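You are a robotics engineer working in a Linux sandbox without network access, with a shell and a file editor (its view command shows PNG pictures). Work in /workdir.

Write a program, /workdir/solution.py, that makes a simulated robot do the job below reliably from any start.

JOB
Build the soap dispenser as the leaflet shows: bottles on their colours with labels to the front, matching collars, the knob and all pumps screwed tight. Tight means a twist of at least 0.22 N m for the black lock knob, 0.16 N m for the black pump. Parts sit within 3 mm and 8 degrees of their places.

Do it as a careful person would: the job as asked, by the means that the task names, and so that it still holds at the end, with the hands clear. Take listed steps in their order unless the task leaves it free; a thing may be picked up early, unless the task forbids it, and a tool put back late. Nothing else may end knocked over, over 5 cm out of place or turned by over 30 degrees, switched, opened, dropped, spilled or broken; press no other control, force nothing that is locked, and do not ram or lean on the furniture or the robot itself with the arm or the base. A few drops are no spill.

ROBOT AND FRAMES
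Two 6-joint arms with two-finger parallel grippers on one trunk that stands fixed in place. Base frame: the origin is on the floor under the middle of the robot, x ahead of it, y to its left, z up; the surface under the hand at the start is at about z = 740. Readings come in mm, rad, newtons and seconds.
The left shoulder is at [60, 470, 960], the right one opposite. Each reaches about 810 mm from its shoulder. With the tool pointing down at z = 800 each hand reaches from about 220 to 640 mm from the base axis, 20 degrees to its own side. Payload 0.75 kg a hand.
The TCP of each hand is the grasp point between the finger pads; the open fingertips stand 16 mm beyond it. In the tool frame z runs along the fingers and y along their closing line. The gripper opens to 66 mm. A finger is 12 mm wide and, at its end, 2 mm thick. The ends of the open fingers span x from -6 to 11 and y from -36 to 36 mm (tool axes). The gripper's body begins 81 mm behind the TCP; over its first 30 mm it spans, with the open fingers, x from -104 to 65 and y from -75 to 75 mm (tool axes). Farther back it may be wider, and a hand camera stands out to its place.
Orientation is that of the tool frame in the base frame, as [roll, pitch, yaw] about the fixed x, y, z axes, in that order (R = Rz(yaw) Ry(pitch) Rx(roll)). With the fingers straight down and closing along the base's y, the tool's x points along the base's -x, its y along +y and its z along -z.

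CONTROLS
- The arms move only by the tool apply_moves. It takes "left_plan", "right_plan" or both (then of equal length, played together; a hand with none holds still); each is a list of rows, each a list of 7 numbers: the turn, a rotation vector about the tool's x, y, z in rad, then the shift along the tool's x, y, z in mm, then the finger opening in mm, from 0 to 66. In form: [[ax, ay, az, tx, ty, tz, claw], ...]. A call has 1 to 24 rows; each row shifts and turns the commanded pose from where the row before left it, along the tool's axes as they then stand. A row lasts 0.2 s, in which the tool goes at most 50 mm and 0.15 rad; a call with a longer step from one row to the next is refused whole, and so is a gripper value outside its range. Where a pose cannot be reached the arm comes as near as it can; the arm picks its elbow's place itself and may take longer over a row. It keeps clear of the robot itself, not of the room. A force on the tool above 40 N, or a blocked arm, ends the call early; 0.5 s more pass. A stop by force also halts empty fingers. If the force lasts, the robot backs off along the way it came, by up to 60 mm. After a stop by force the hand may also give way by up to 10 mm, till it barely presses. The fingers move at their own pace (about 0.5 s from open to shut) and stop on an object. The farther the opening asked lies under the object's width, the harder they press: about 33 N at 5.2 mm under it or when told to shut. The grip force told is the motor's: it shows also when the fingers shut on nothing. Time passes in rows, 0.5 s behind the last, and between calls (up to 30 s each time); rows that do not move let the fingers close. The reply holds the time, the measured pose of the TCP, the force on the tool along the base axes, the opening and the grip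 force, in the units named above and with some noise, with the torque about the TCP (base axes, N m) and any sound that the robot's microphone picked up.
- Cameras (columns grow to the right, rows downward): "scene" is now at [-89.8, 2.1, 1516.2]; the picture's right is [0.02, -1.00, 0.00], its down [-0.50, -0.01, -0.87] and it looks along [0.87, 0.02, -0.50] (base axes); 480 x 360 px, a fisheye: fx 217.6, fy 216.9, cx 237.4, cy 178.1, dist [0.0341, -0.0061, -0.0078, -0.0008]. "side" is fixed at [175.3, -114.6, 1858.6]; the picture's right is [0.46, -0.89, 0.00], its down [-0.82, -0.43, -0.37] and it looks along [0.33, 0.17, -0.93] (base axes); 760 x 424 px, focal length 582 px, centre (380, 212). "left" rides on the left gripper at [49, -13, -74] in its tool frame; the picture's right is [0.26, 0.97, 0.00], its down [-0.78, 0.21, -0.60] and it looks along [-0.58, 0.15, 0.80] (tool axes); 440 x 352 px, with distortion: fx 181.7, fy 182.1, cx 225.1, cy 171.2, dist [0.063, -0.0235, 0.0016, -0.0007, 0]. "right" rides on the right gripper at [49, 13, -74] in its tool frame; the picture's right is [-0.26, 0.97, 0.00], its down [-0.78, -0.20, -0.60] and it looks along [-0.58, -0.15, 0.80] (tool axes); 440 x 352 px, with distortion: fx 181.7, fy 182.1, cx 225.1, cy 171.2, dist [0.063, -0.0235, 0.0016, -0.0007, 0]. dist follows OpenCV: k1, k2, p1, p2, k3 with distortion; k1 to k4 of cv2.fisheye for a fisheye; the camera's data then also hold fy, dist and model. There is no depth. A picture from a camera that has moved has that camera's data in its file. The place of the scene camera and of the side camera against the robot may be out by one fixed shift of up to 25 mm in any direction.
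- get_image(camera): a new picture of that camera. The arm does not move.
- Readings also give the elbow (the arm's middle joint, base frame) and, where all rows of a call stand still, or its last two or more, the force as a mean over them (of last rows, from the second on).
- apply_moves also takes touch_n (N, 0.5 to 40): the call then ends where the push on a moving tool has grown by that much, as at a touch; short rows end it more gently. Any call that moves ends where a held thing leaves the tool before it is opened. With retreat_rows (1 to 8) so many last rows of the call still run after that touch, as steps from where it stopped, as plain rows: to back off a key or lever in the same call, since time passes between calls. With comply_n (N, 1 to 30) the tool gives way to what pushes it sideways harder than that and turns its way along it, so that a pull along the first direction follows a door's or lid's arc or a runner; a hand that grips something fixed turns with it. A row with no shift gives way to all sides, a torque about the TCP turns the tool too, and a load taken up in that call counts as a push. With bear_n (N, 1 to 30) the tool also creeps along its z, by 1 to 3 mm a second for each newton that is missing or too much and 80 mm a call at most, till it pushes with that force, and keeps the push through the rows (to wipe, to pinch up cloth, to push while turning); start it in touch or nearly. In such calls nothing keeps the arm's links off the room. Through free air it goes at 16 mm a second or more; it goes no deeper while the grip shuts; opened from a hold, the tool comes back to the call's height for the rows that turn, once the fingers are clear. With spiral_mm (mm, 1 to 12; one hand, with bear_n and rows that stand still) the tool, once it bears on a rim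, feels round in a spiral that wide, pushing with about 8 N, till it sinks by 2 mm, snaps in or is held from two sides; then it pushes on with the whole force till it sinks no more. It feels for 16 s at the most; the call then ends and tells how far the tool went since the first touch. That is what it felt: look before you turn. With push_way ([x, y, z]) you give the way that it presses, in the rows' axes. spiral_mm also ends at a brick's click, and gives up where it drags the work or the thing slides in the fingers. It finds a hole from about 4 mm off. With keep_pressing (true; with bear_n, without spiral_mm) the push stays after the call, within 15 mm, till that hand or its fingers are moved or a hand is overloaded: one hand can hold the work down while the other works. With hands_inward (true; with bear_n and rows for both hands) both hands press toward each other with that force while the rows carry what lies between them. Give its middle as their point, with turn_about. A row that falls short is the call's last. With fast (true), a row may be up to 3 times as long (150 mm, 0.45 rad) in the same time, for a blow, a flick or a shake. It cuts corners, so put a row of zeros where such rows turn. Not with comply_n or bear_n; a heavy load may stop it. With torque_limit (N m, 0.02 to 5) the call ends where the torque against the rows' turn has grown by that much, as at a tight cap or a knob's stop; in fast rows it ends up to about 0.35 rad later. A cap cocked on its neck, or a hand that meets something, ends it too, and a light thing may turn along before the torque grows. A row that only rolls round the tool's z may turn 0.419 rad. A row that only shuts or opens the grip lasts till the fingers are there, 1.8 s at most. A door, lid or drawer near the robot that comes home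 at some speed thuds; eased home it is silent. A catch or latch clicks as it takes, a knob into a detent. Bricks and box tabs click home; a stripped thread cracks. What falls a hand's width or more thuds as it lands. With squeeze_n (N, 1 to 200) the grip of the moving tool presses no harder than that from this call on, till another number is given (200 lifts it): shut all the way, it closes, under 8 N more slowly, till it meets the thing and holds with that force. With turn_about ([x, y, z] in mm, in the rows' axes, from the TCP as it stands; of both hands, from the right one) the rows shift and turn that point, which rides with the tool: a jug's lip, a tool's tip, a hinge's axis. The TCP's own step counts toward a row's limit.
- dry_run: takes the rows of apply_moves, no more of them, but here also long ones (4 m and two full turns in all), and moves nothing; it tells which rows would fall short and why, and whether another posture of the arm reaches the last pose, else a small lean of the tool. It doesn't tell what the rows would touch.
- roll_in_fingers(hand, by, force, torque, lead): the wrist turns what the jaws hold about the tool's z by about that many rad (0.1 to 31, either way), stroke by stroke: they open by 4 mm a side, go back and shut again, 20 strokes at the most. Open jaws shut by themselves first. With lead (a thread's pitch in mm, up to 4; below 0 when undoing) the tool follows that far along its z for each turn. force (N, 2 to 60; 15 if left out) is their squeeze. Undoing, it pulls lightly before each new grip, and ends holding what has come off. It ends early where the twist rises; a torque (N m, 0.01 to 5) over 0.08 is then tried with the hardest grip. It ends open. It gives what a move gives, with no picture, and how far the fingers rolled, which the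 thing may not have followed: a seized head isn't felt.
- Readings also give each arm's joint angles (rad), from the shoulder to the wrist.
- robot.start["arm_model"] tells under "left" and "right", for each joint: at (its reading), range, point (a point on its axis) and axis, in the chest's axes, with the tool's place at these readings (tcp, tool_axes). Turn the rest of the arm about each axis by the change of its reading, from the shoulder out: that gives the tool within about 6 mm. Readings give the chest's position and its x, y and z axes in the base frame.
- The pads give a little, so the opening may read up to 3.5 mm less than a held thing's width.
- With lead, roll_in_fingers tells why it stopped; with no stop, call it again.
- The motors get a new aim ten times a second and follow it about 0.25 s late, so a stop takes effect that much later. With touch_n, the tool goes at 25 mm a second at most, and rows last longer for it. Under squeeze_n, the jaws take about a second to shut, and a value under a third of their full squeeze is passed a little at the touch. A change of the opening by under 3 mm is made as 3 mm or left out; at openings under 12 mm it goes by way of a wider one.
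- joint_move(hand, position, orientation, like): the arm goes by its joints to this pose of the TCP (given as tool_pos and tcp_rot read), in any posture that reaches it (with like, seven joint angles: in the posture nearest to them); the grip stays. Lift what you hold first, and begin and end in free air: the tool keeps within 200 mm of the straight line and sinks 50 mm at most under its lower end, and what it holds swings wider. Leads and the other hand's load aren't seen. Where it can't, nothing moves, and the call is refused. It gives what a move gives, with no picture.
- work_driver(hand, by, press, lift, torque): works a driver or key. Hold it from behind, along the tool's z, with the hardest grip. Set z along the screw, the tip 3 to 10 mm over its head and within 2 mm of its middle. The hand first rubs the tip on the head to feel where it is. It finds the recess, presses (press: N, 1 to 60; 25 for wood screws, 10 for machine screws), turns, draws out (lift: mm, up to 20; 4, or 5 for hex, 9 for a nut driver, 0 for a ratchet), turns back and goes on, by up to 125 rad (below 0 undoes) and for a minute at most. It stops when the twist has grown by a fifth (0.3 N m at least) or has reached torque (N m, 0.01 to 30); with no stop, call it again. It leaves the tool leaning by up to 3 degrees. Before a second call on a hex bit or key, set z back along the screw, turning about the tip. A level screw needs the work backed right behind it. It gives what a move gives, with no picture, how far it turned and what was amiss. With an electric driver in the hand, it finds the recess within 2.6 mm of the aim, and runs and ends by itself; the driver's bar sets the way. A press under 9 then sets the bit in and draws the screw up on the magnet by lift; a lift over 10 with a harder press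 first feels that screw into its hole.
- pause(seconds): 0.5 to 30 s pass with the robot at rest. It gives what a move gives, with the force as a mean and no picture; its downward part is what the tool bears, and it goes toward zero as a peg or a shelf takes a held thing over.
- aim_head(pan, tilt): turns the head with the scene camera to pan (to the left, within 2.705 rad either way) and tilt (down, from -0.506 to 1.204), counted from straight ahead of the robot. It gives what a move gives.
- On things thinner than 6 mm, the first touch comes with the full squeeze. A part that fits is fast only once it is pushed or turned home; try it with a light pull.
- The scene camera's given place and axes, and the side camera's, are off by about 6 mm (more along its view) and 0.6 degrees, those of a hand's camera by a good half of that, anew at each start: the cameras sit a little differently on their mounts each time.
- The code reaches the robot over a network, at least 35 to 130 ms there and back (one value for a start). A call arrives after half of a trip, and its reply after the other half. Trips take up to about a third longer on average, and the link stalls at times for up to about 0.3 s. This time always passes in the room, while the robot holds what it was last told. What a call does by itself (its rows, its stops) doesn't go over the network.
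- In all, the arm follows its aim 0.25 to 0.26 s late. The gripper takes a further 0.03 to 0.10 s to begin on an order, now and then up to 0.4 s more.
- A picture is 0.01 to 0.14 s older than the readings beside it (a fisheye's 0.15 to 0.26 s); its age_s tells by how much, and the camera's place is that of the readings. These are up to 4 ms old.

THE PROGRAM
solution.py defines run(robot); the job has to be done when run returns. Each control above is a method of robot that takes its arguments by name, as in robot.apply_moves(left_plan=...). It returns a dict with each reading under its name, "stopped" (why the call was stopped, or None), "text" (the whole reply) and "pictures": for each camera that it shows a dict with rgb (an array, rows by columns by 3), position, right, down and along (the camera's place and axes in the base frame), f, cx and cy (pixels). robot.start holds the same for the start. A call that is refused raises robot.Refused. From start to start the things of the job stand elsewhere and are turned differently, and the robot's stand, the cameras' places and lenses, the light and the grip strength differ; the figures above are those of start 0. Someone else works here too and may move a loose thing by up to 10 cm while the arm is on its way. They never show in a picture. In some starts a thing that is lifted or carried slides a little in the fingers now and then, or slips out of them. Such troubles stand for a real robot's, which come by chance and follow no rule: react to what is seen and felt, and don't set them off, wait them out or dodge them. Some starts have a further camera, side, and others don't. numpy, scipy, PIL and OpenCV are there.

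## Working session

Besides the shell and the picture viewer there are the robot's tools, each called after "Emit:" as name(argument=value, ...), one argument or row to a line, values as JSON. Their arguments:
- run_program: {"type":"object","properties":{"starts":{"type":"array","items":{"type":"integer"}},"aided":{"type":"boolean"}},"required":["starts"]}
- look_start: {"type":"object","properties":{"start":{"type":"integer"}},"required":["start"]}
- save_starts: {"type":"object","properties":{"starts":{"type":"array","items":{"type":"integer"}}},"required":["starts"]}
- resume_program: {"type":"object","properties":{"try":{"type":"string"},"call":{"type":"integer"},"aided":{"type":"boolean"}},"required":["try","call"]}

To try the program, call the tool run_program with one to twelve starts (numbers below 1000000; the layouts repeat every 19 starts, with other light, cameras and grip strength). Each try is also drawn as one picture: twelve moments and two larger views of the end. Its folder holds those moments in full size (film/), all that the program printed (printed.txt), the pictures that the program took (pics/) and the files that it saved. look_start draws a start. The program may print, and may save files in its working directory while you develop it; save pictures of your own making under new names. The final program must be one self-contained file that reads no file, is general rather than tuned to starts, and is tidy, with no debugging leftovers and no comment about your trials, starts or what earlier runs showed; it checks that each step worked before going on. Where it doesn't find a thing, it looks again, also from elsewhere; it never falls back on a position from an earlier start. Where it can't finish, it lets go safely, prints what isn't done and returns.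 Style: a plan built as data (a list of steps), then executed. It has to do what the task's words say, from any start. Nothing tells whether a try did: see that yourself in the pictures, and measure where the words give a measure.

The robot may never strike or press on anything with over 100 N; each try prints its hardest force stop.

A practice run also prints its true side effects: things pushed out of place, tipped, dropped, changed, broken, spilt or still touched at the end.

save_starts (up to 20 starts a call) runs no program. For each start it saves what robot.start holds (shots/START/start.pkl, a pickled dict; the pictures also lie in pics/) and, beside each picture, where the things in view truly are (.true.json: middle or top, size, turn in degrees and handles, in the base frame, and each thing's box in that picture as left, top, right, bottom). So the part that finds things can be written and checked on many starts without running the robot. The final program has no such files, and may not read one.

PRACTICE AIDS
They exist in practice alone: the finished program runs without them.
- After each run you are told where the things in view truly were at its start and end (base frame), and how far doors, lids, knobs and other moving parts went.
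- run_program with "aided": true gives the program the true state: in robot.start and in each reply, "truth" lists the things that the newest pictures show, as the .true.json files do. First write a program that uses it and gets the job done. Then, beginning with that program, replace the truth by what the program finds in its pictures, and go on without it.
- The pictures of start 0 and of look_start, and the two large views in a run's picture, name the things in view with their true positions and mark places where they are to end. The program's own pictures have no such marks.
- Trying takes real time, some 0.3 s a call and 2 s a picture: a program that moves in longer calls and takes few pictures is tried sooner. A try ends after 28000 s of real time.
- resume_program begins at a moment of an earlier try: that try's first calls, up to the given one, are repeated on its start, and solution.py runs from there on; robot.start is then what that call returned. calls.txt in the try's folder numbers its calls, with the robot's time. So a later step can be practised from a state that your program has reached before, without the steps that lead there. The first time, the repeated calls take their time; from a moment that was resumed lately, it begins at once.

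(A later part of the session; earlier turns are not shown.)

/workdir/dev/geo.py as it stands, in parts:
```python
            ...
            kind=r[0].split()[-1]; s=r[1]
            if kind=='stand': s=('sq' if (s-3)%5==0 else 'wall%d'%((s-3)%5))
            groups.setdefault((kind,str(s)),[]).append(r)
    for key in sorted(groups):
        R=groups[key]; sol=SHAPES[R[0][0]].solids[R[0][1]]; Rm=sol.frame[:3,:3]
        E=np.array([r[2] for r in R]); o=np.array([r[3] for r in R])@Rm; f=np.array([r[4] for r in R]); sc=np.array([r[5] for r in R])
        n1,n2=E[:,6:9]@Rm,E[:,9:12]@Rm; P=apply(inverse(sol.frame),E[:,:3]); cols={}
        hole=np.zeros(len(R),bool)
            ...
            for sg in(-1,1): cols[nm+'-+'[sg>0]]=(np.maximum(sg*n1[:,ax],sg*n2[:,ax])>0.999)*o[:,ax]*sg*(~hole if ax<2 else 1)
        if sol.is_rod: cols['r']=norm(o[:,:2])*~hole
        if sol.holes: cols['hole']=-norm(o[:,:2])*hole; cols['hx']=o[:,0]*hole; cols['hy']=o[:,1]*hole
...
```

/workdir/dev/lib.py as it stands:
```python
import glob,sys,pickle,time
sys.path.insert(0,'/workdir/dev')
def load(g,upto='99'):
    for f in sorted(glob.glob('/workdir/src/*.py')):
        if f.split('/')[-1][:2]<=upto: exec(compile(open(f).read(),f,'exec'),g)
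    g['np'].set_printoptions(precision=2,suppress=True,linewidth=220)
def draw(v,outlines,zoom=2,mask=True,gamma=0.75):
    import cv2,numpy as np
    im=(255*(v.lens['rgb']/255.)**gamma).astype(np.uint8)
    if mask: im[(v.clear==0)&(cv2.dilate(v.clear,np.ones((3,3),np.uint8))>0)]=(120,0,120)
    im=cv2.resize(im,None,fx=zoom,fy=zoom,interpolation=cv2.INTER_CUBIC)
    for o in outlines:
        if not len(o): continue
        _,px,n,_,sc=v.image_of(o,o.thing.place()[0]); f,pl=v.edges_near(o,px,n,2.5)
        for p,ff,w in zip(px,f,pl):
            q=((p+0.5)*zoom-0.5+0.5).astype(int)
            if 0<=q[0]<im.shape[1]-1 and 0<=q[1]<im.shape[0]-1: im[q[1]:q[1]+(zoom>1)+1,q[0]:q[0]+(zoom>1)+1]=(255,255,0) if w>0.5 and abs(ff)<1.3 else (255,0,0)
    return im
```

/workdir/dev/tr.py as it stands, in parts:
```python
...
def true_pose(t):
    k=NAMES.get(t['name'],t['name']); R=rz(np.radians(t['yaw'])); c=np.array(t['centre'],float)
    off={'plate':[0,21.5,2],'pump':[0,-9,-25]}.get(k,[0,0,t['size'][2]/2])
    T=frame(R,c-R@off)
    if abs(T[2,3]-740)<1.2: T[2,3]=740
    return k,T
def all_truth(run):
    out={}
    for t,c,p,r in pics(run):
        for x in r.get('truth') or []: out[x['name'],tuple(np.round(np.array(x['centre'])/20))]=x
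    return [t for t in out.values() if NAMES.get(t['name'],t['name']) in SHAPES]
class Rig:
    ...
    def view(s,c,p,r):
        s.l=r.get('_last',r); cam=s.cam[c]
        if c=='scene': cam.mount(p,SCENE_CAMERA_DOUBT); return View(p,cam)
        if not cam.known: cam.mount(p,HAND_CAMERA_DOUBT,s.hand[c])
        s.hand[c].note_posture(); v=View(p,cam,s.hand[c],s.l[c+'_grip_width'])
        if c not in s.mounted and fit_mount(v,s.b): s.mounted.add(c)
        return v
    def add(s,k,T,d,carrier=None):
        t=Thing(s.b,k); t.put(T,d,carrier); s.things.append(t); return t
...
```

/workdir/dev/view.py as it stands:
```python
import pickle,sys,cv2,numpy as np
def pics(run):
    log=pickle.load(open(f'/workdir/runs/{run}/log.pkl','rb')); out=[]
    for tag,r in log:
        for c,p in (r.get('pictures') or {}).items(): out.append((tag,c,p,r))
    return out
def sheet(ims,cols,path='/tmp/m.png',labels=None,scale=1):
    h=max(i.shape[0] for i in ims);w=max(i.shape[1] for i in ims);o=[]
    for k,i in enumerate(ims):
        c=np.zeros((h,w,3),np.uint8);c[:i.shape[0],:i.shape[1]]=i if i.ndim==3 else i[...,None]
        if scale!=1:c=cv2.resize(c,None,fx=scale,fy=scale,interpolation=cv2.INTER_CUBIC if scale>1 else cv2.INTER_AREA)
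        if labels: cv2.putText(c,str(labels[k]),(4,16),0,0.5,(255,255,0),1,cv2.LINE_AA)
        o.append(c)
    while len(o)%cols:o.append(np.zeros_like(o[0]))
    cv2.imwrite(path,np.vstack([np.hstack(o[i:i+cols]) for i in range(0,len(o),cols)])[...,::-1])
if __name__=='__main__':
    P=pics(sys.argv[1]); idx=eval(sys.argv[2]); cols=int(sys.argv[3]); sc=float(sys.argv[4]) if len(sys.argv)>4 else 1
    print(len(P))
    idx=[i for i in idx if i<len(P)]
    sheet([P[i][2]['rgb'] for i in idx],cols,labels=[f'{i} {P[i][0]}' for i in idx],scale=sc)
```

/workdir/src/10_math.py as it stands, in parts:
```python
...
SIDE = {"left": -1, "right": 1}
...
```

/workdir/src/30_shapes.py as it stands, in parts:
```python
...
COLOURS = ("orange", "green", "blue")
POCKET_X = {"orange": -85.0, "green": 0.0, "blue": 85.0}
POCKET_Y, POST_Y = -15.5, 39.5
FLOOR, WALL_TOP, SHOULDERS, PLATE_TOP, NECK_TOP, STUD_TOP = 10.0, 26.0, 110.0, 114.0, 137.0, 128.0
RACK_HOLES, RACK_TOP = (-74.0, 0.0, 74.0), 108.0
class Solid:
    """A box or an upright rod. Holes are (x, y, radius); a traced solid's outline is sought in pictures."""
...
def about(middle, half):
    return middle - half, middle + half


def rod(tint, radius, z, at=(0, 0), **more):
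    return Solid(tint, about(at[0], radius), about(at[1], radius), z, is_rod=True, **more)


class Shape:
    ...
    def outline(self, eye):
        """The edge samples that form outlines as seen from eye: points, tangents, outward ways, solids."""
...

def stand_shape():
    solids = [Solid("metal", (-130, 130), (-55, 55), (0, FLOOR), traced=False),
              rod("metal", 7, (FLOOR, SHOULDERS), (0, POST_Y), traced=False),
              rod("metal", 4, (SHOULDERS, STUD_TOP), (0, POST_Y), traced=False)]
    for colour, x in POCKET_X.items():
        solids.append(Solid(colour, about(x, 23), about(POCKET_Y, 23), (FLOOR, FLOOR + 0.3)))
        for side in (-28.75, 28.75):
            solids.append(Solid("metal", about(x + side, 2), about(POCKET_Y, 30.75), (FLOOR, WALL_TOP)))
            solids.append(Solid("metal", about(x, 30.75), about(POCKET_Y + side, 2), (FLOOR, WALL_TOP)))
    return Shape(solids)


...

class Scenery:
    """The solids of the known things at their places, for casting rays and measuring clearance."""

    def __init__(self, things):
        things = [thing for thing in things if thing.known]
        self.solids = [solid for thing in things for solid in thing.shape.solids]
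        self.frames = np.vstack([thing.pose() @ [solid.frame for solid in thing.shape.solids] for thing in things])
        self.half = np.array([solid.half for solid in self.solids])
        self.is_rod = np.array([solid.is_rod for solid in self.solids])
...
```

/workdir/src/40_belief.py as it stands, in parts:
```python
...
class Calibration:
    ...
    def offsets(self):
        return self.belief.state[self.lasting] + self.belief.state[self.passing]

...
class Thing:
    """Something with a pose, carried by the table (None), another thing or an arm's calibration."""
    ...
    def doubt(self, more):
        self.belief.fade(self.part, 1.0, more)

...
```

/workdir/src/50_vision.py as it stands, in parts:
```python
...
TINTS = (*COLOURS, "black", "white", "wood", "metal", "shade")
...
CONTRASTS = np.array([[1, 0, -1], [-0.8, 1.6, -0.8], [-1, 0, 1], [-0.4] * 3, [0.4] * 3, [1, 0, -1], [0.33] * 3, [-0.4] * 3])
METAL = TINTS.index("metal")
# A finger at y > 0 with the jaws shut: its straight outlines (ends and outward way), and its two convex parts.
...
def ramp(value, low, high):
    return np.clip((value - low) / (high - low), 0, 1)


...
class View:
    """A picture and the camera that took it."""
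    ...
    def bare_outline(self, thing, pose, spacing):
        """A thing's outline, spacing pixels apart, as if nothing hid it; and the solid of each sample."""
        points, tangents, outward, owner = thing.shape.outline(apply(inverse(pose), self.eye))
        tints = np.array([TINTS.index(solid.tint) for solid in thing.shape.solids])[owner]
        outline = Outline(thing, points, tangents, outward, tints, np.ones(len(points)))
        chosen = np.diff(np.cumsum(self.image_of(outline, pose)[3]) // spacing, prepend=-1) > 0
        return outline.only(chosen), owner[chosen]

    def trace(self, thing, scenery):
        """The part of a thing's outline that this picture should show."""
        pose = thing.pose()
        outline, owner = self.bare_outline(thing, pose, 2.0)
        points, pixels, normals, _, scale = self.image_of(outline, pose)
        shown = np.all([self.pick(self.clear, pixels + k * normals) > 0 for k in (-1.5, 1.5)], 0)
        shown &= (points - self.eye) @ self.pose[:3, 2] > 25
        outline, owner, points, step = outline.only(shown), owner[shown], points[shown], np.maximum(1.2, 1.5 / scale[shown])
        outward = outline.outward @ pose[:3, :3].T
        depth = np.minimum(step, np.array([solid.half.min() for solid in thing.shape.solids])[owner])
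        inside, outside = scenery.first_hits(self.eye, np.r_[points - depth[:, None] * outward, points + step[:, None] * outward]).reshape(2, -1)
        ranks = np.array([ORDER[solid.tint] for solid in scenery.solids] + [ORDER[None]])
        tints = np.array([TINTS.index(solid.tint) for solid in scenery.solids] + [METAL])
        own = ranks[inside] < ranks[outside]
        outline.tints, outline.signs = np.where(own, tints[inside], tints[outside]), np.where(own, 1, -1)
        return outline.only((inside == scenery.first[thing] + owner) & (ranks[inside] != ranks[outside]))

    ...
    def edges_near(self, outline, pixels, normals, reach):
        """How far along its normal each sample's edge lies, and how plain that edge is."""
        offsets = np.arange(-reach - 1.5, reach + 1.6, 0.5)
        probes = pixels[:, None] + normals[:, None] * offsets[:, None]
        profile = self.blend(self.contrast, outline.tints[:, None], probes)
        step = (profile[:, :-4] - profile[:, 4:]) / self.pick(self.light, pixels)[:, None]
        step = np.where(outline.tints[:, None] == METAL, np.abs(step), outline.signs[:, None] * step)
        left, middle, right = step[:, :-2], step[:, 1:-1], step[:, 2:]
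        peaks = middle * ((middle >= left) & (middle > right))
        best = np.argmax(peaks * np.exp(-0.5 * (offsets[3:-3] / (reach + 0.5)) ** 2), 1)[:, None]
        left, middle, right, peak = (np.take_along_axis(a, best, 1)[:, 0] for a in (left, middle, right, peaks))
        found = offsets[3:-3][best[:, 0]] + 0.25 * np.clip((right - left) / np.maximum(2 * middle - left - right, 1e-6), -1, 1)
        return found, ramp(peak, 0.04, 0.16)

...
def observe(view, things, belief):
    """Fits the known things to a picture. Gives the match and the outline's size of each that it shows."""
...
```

View /tmp/m.png

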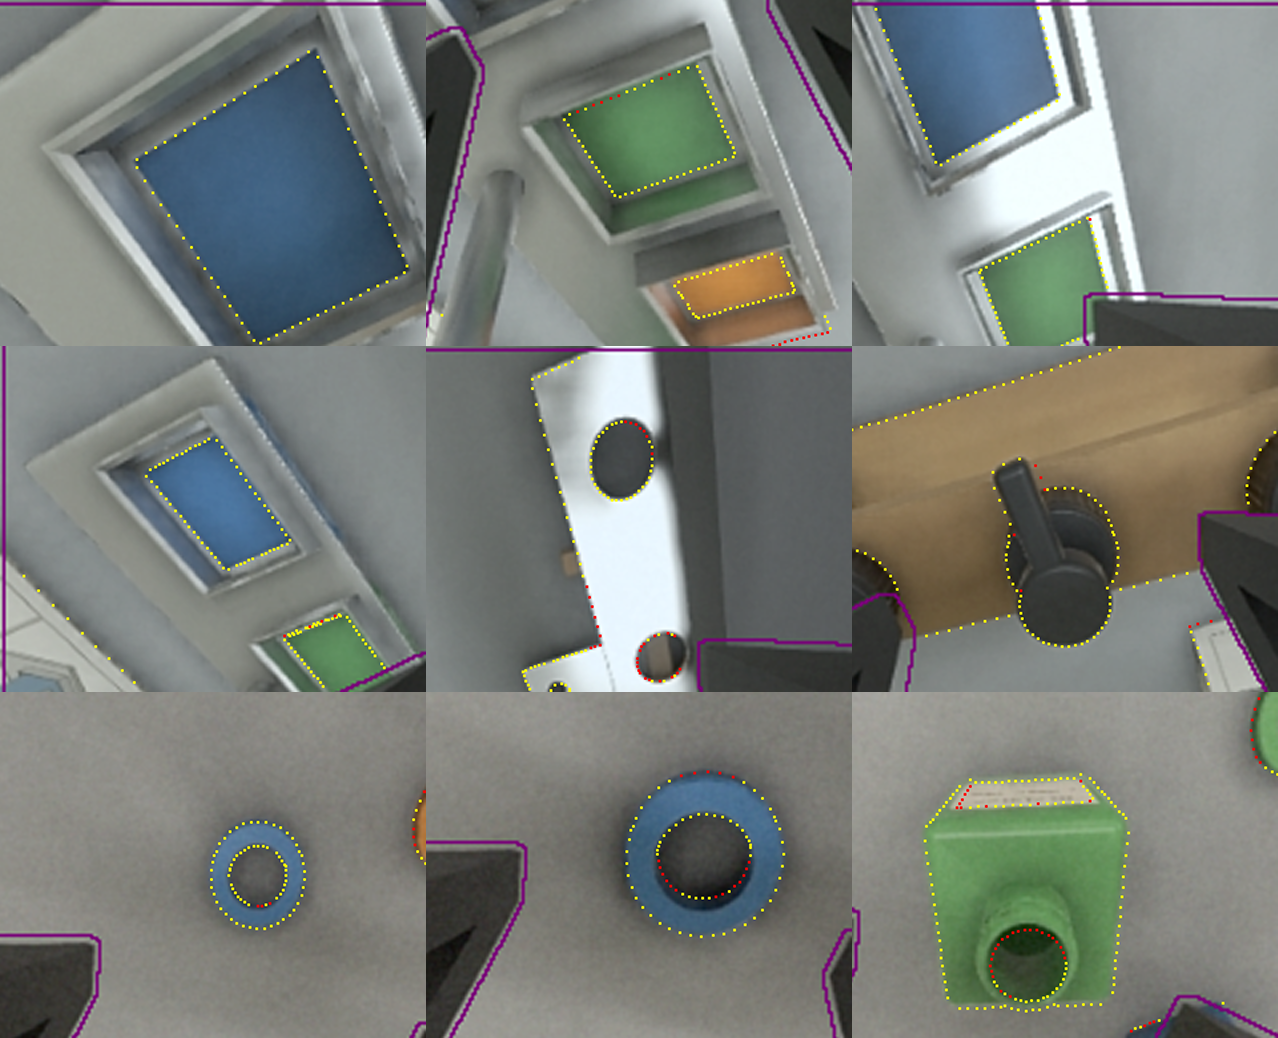

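```bash
cd /workdir/dev; python3 - <<'E'
s=open('/workdir/src/30_shapes.py').read()
a=s.index('def stand_shape'); b=s.index('class Scenery')
s=s[:a]+'''def faced(tint, x, y, z, side_tint=None, **more):
    """A solid of which only the top face is traced."""
    return [Solid(side_tint, x, y, (z[0], z[1] - 0.1), traced=False, **more), Solid(tint, x, y, (z[1] - 0.1, z[1]), **more)]


def stand_shape():
    solids = [Solid("metal", (-130, 130), (-55, 55), (0, FLOOR), traced=False),
              rod("metal", 7, (FLOOR, SHOULDERS), (0, POST_Y), traced=False),
              rod("metal", 4, (SHOULDERS, STUD_TOP), (0, POST_Y), traced=False)]
    for colour, x in POCKET_X.items():
        solids.append(Solid(colour, about(x, 23), about(POCKET_Y, 23), (FLOOR, FLOOR + 0.4)))
        for side in (-28.25, 28.25):
            solids += faced("metal", about(x + side, 1.5), about(POCKET_Y, 29.75), (FLOOR, WALL_TOP), "metal")
            solids += faced("metal", about(x, 29.75), about(POCKET_Y + side, 1.5), (FLOOR, WALL_TOP), "metal")
    return Shape(solids)


def bottle_shape(colour):
    return Shape([Solid(colour, (-26, 26), (-26, 26), (0, 100), bevel=3.0),
                  Solid("white", (-20, 20), (-26.3, -26), (26, 82)),
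                  rod(colour, 12, (100, 127)), rod("shade", 9.6, (127, 127.1))])


SHAPES = {
    "stand": stand_shape(),
    "plate": Shape(faced("metal", (-120, 120), (-27, 27), (0, 4), holes=[(x, 0, 13) for x in POCKET_X.values()])
                   + faced("metal", (-16, 16), (27, 70), (0, 4), holes=[(0, POST_Y - POCKET_Y, 5)])),
    "rest": Shape([Solid("wood", (-60, 60), (-35, 35), (0, 13.5), traced=False)]),
    "knob": Shape([rod("black", 14, (0, 18), bevel=1.8)]),
    "pump": Shape([rod("black", 16.3, (0, 18.5), bevel=1.8), rod("black", 11.3, (32.5, 44), bevel=1.2),
                   Solid("black", (-4.2, 4.2), (-34, 0), (36.5, 43), bevel=1.5), rod("metal", 4.5, (18, 32), traced=False),
                   rod("white", 5.5, (-23, 0)), rod("white", 2.5, (-94, -23))]),
    "rack": Shape([Solid("wood", (-110, 110), (-22, 22), (96, RACK_TOP), bevel=1.0),
                   Solid("wood", (-110, 110), (-35, 35), (0, 9), bevel=1.0),
                   Solid("wood", (-110, -100), (-22, 22), (9, 96)), Solid("wood", (100, 110), (-22, 22), (9, 96))]),
    "leaflet": Shape([Solid("white", (-210, 210), about(-29, 1), about(132.5, 148.5), pitch=-0.47),
                      Solid("white", (-200, 200), (-20, 96), (0, 100), traced=False)]),
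    "room": Shape([Solid("black", (-300, 180), (-620, 620), (770, 823), traced=False)]),
    **{f"{colour} bottle": bottle_shape(colour) for colour in COLOURS},
    **{f"{colour} collar": Shape(faced(colour, (-20, 20), (-20, 20), (0, 9), is_rod=True, holes=[(0, 0, 12.5)]))
       for colour in COLOURS},
}


'''+s[b:]
s=s.replace("10.0, 26.0, 110.0","10.0, 24.0, 110.0")
open('/workdir/src/30_shapes.py','w').write(s)
s=open('/workdir/src/50_vision.py').read()
s=s.replace("tints = np.array([TINTS.index(solid.tint) for solid in thing.shape.solids])[owner]","tints = np.array([TINTS.index(solid.tint or \"metal\") for solid in thing.shape.solids])[owner]")
s=s.replace("tints = np.array([TINTS.index(solid.tint) for solid in scenery.solids] + [METAL])","tints = np.array([TINTS.index(solid.tint or \"metal\") for solid in scenery.solids] + [METAL])")
open('/workdir/src/50_vision.py','w').write(s)
s=open('geo.py').read()
s=s.replace("s=('sq' if (s-3)%5==0 else 'wall%d'%((s-3)%5))","s=('sq' if (s-3)%9==0 else 'wall%d'%((s-3)%9))")
s=s.replace("        if sol.is_rod: cols['r']","        if sol.half[2]<0.3: cols.pop('z-'); cols['z+']=o[:,2]\n        if sol.half[1]<0.3: cols.pop('y+'); cols['y-']=-o[:,1]\n        if sol.is_rod: cols['r']")
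s=s.replace("        R=groups[key];","        R=groups[key]\n        if len(R)<50: continue\n        R=groups[key];")
open('geo.py','w').write(s)
E
export OMP_NUM_THREADS=1 OPENBLAS_NUM_THREADS=1; time python3 geo.py
```

```text
024_start4 {'left': (array([ 1.58,  0.14, -0.28, -3.47, -0.66, -2.26]), array([-4.5 ,  0.94,  0.93])), 'right': (array([ 0.54, -0.15, -0.18, -1.25, -0.35, -1.65]), array([-3.48,  2.46, -1.66]))}
003_start4 {'left': (array([ 1.72, -0.02,  0.02, -3.55, -0.85, -2.1 ]), array([-5.56, -1.4 ,  0.52])), 'right': (array([ 0.84, -0.47,  0.33, -1.45, -0.91, -1.36]), array([-2.79,  2.45, -1.72]))}
004_start4 {'left': (array([ 2.01,  0.1 , -0.37, -3.31, -0.22, -1.9 ]), array([-3.87,  0.9 ,  1.97])), 'right': (array([ 0.74, -0.4 ,  0.1 , -1.43, -0.63, -1.51]), array([-2.49,  2.72, -1.1 ]))}
('bottle', '0') 18326 x-:+0.10 x+:+0.16 y-:+0.31 y+:-0.02 z-:-0.08 z+:-0.14 bevel:+0.50 px:-0.32 | mad 0.23
('bottle', '1') 7251 x-:-0.24 x+:+0.11 y-:+0.11 z-:-1.97 z+:+2.55 px:+0.13 | mad 0.22
('bottle', '2') 2149 z-:-0.01 z+:-0.66 r:-0.06 bevel:+0.13 px:-0.03 | mad 0.23
('bottle', '3') 3892 z+:-0.04 r:+0.18 px:-0.32 | mad 0.25
('collar', '1') 14440 z+:-0.31 r:-0.83 hole:+0.40 hx:-0.11 hy:+0.04 px:+0.67 | mad 0.21
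('knob', '0') 2798 z-:+0.10 z+:+0.35 r:-0.06 bevel:+0.60 px:-0.16 | mad 0.17
('leaflet', '0') 14038 x-:+0.27 x+:+0.19 y-:+0.41 y+:+0.00 z-:-0.18 z+:+0.19 px:-0.17 | mad 0.27
('plate', '1') 9825 x-:-0.39 x+:-0.57 y-:-0.39 y+:-0.37 z+:+0.10 hole:+0.30 hx:-0.14 hy:-0.01 px:+0.34 | mad 0.29
('plate', '3') 4137 x-:-0.17 x+:-0.19 y-:+0.00 y+:-0.27 z+:-0.01 hole:-0.09 hx:-0.04 hy:+0.90 px:+0.19 | mad 0.21
('pump', '0') 4376 z-:+0.43 z+:+0.48 r:+0.18 bevel:+0.44 px:-0.20 | mad 0.16
('pump', '1') 2871 z-:-0.31 z+:-0.00 r:+0.32 bevel:+0.07 px:-0.30 | mad 0.18
('pump', '2') 1852 x-:-0.13 x+:-0.27 y-:-0.11 y+:+0.00 z-:+0.16 z+:-0.05 bevel:+0.16 px:-0.14 | mad 0.18
('pump', '5') 1091 z-:-0.39 z+:-0.00 r:-0.47 bevel:+0.29 px:+0.40 | mad 0.30
('rack', '0') 4393 x-:+0.09 x+:+0.09 y-:+0.33 y+:+0.08 z-:-0.01 z+:+0.10 bevel:+0.35 px:+0.01 | mad 0.17
('rack', '1') 6935 x-:+0.80 x+:+0.81 y-:+0.73 y+:+0.21 z-:+0.03 z+:-0.23 bevel:+2.05 px:-0.31 | mad 0.21
('rack', '2') 1936 x-:+0.10 x+:-2.34 y-:+0.08 y+:-0.17 z-:+1.10 z+:+0.40 bevel:+0.79 px:-0.07 | mad 0.19
('rack', '3') 1200 x-:-1.85 x+:+0.32 y-:+0.15 y+:-0.38 z-:+0.29 z+:-0.05 bevel:+1.08 px:-0.10 | mad 0.21
('stand', 'sq') 13472 x-:+0.37 x+:+0.20 y-:+0.40 y+:+0.23 z+:-0.08 px:-0.48 | mad 0.19
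('stand', 'wall2') 2824 x-:-3.14 x+:-0.23 y-:-0.24 y+:-0.01 z+:+0.48 px:+0.01 | mad 0.25
('stand', 'wall4') 2881 x-:-0.03 x+:-0.11 y-:-1.62 y+:+0.55 z+:-1.80 px:+0.02 | mad 0.30
('stand', 'wall6') 2554 x-:-0.09 x+:-2.73 y-:-0.08 y+:-0.05 z+:+0.39 px:-0.03 | mad 0.25
('stand', 'wall8') 657 x-:-0.14 x+:-0.06 y-:+0.96 y+:-0.13 z+:-1.12 px:+0.44 | mad 0.37
real	0m49.444s
user	1m24.033s
sys	0m2.516s
```

```bash
cd /workdir/dev; python3 - <<'E'
s=open('/workdir/src/30_shapes.py').read()
s=s.replace("POCKET_Y, POST_Y = -15.5, 39.5","POCKET_Y, POST_Y = -16.0, 40.0").replace("(26, 82)","(28, 84.5)").replace("(0, 100), bevel=3.0","(0, 100), bevel=3.2")
s=s.replace("about(x, 23), about(POCKET_Y, 23)","about(x, 23.2), about(POCKET_Y, 23.2)")
s=s.replace('rod(colour, 12, (100, 127)), rod("shade", 9.6,','rod(colour, 11.8, (100, 127), bevel=0.8), rod("shade", 9.75,')
s=s.replace('faced("metal", (-120, 120), (-27, 27), (0, 4), holes=[(x, 0, 13)','faced("metal", (-119.6, 119.6), (-26.7, 26.7), (0, 4), holes=[(x, 0, 13.2)').replace('(-16, 16), (27, 70), (0, 4)','(-15.9, 15.9), (26.7, 69.8), (0, 4)')
s=s.replace("(-20, 20), (-20, 20), (0, 9), is_rod=True, holes=[(0, 0, 12.5)]","(-19.7, 19.7), (-19.7, 19.7), (0, 9), is_rod=True, holes=[(0, 0, 12.5)]")
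s=s.replace('rod("black", 14, (0, 18), bevel=1.8)','rod("black", 14, (0, 18.2), bevel=2.2)').replace('rod("black", 16.3, (0, 18.5), bevel=1.8), rod("black", 11.3, (32.5, 44)','rod("black", 16.4, (-0.2, 18.8), bevel=2.2), rod("black", 11.5, (32.7, 44)')
s=s.replace('(0, 9), bevel=1.0),\n                   Solid("wood", (-110, -100), (-22, 22), (9, 96)), Solid("wood", (100, 110), (-22, 22), (9, 96))','(0, 8.5), bevel=1.5),\n                   Solid("wood", (-110, -102), (-22, 22), (8, 96)), Solid("wood", (102, 110), (-22, 22), (8, 96))')
open('/workdir/src/30_shapes.py','w').write(s)
s=open('/workdir/src/50_vision.py').read()
s=s.replace('METAL = TINTS','BLEED = np.array([0.3, 0.3, 0.3, 0.22, 0.0, 0.1, 0.0, 0.3])  # pixels that a tint loses to its surroundings\nMETAL = TINTS')
s=s.replace("        return found, ramp(peak","        return found + outline.signs * BLEED[outline.tints], ramp(peak")
open('/workdir/src/50_vision.py','w').write(s)
E
cat > t2.py <<'E'
from tr import *
import tr
from multiprocessing import Pool
RUNS=[r.split('/')[-1] for r in sorted(glob.glob('/workdir/runs/024_*'))]+['002_start10','003_start4','004_start4']
def one(run):
    g=Rig(); fing={}
    for t in all_truth(run):
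        if t['tilt']>20: continue
        k,T=true_pose(t); g.add(k,T,np.array([0.001,0.001,0.006,0.35,0.35,0.1]) if k not in('pump',) else np.array([.01,.01,.02,1,1,.5]))
    for c in SIDE: fing[c]=Thing(g.b,'f'); fing[c].carrier=g.hand[c]; fing[c].doubt(np.array([0,0,0,3,1e-3,3.]))
    def fo(self):
        o=orig(self); o.thing=fing[self.hand.side]; return o
    View.finger_outline=fo
    for t,c,p,r in pics(run):
        if c=='side' or (c=='scene' and t!='wide') or t=='finger': continue
        v=g.view(c,p,r)
        if t!='start': observe(v,g.things,g.b)
    View.finger_outline=orig
    return [np.r_[g.b.state[fing[c].part][[3,5]],np.sqrt(np.diag(g.b.spread))[fing[c].part][[3,5]],np.degrees(g.hand[c].offsets()),g.b.state[g.cam[c].part][3:]] for c in SIDE]
orig=View.finger_outline
if __name__=='__main__':
    o=np.array(Pool(2).map(one,RUNS,1)).reshape(-1,13); print(o); print(np.median(o,0),o.std(0))
E
export OMP_NUM_THREADS=1 OPENBLAS_NUM_THREADS=1; time python3 t2.py
```

```text
[[ -2.28  -0.38   0.41   1.01   0.45   0.68  -0.87  -2.07   1.55  -2.61  -0.82   2.19  -4.21]
 [  1.02  -1.05   0.46   1.05   0.56  -0.42   0.69  -0.56  -2.12   1.98  -1.45  -1.68  -0.7 ]
 [  0.29  -1.92   0.41   1.    -1.15  -0.05   0.37   2.33   0.17  -1.31  -3.49  -0.51   0.46]
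 [  1.74  -1.93   0.39   0.94  -0.5   -0.4    0.27   2.51  -0.67  -0.46  -3.25   1.17   4.86]
 [  0.2   -4.34   0.47   0.97  -0.98   0.53  -0.25   1.81   0.77   0.74  -1.37   3.13  -0.89]
 [  1.36  -3.14   0.39   1.01  -1.76  -0.66   0.62   5.49  -0.81  -2.95   1.52  -1.58  -3.16]
 [  3.15  -1.46   0.39   1.     1.25  -0.42   0.79  -1.12  -2.59   1.22  -0.46  -1.84   3.12]
 [ -1.04  -1.45   0.42   1.     0.28   0.43  -0.38  -1.26   0.72   0.96  -3.87   1.43  -4.23]
 [ -2.89  -3.65   0.39   0.97   0.04   1.36  -1.32  -2.13   2.14  -0.64 -14.68   6.37  11.04]
 [  0.35  -1.35   0.41   1.     0.58  -0.36   0.6   -0.92  -1.1   -0.14   0.15   0.56   2.68]
 [ -0.    -0.24   0.46   1.09  -0.44  -0.64   0.46   1.02  -0.27  -0.72   0.21  -4.09  -7.84]
 [ -0.07  -0.42   0.52   1.03  -1.52  -0.01  -0.34   3.31   1.48   2.75   0.73  -1.15  -3.74]
 [  0.36  -1.48   0.41   0.98  -0.85   0.52  -0.54   1.78   0.78  -1.65   2.38  -0.99  -4.65]
 [  0.79  -0.16   0.44   1.02   1.12  -0.2    0.15  -1.88  -1.32   1.7    0.34  -2.67  -3.03]
 [ -0.58  -3.08   0.42   0.98  -1.19   0.4   -0.14   2.18   0.77  -4.02   2.24   0.79  -8.75]
 [ -1.8   -0.34   0.4    1.04  -0.81   0.76  -0.92   0.97   1.82   0.35   1.09  -0.51  -3.42]
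 [  1.28  -2.07   0.39   0.97   1.71   0.27  -0.07  -3.41  -0.95  -2.28  -3.08   0.85  -1.05]
 [ -0.7    0.81   0.4    1.03   0.67  -0.45   0.26  -1.44  -0.64  -1.58  -3.97   3.    -1.02]
 [  3.1   -2.93   0.4    0.99  -0.4   -0.64   1.05   2.66  -2.77   0.99   6.76   5.29  -3.88]
 [  1.    -1.39   0.41   1.     0.69   0.42  -0.33  -1.32  -0.5    1.87  -2.38  -2.02   0.2 ]
 [  0.89  -1.95   0.4    0.97  -0.35   0.05  -0.02   1.2   -0.25   1.24  -1.22  -2.81  -5.79]
 [  1.08  -0.89   0.42   1.02  -0.91  -0.05   0.08   2.67  -0.53   3.21   2.97   2.42   0.38]
 [  4.56  -1.85   0.4    1.02   1.06  -0.47   0.75  -0.39  -3.33  -0.64   7.51   2.47  -5.77]
 [  3.09  -2.22   0.42   1.     0.35  -0.69   0.97   1.34  -3.21  -0.28   5.6   -6.23  -5.43]
 [  0.67  -1.15   1.05   0.93   0.13   0.02  -0.19  -0.73   0.32  -1.3   -1.36  -0.17  -1.5 ]
 [  1.46  -1.74   0.35   0.6   -0.62  -0.84   1.36   1.92  -2.46   4.16   0.29   2.15  -2.75]
 [  0.43  -1.85   0.26   0.47   1.72   0.26  -0.02  -3.58  -1.09  -2.18  -3.88   0.91  -0.8 ]
 [  0.56  -0.61   0.25   0.47   0.89  -0.32   0.27  -1.54  -1.05  -1.27  -2.17   2.58  -2.22]
 [  3.24   2.25   0.52   0.78   1.55   0.06  -0.58  -3.29  -0.31  -2.57  -0.6    0.77   3.7 ]
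 [  0.85   0.17   0.22   0.49   0.8   -0.35   0.11  -1.45  -0.84  -1.53  -2.13   2.94  -1.49]]
[ 0.73 -1.45  0.41  1.    0.2  -0.05  0.1  -0.47 -0.59 -0.55 -0.71  0.78 -1.86] [1.61 1.32 0.13 0.17 0.96 0.51 0.61 2.22 1.43 1.93 3.93 2.65 3.94]
real	0m33.876s
user	0m56.676s
sys	0m2.337s
```

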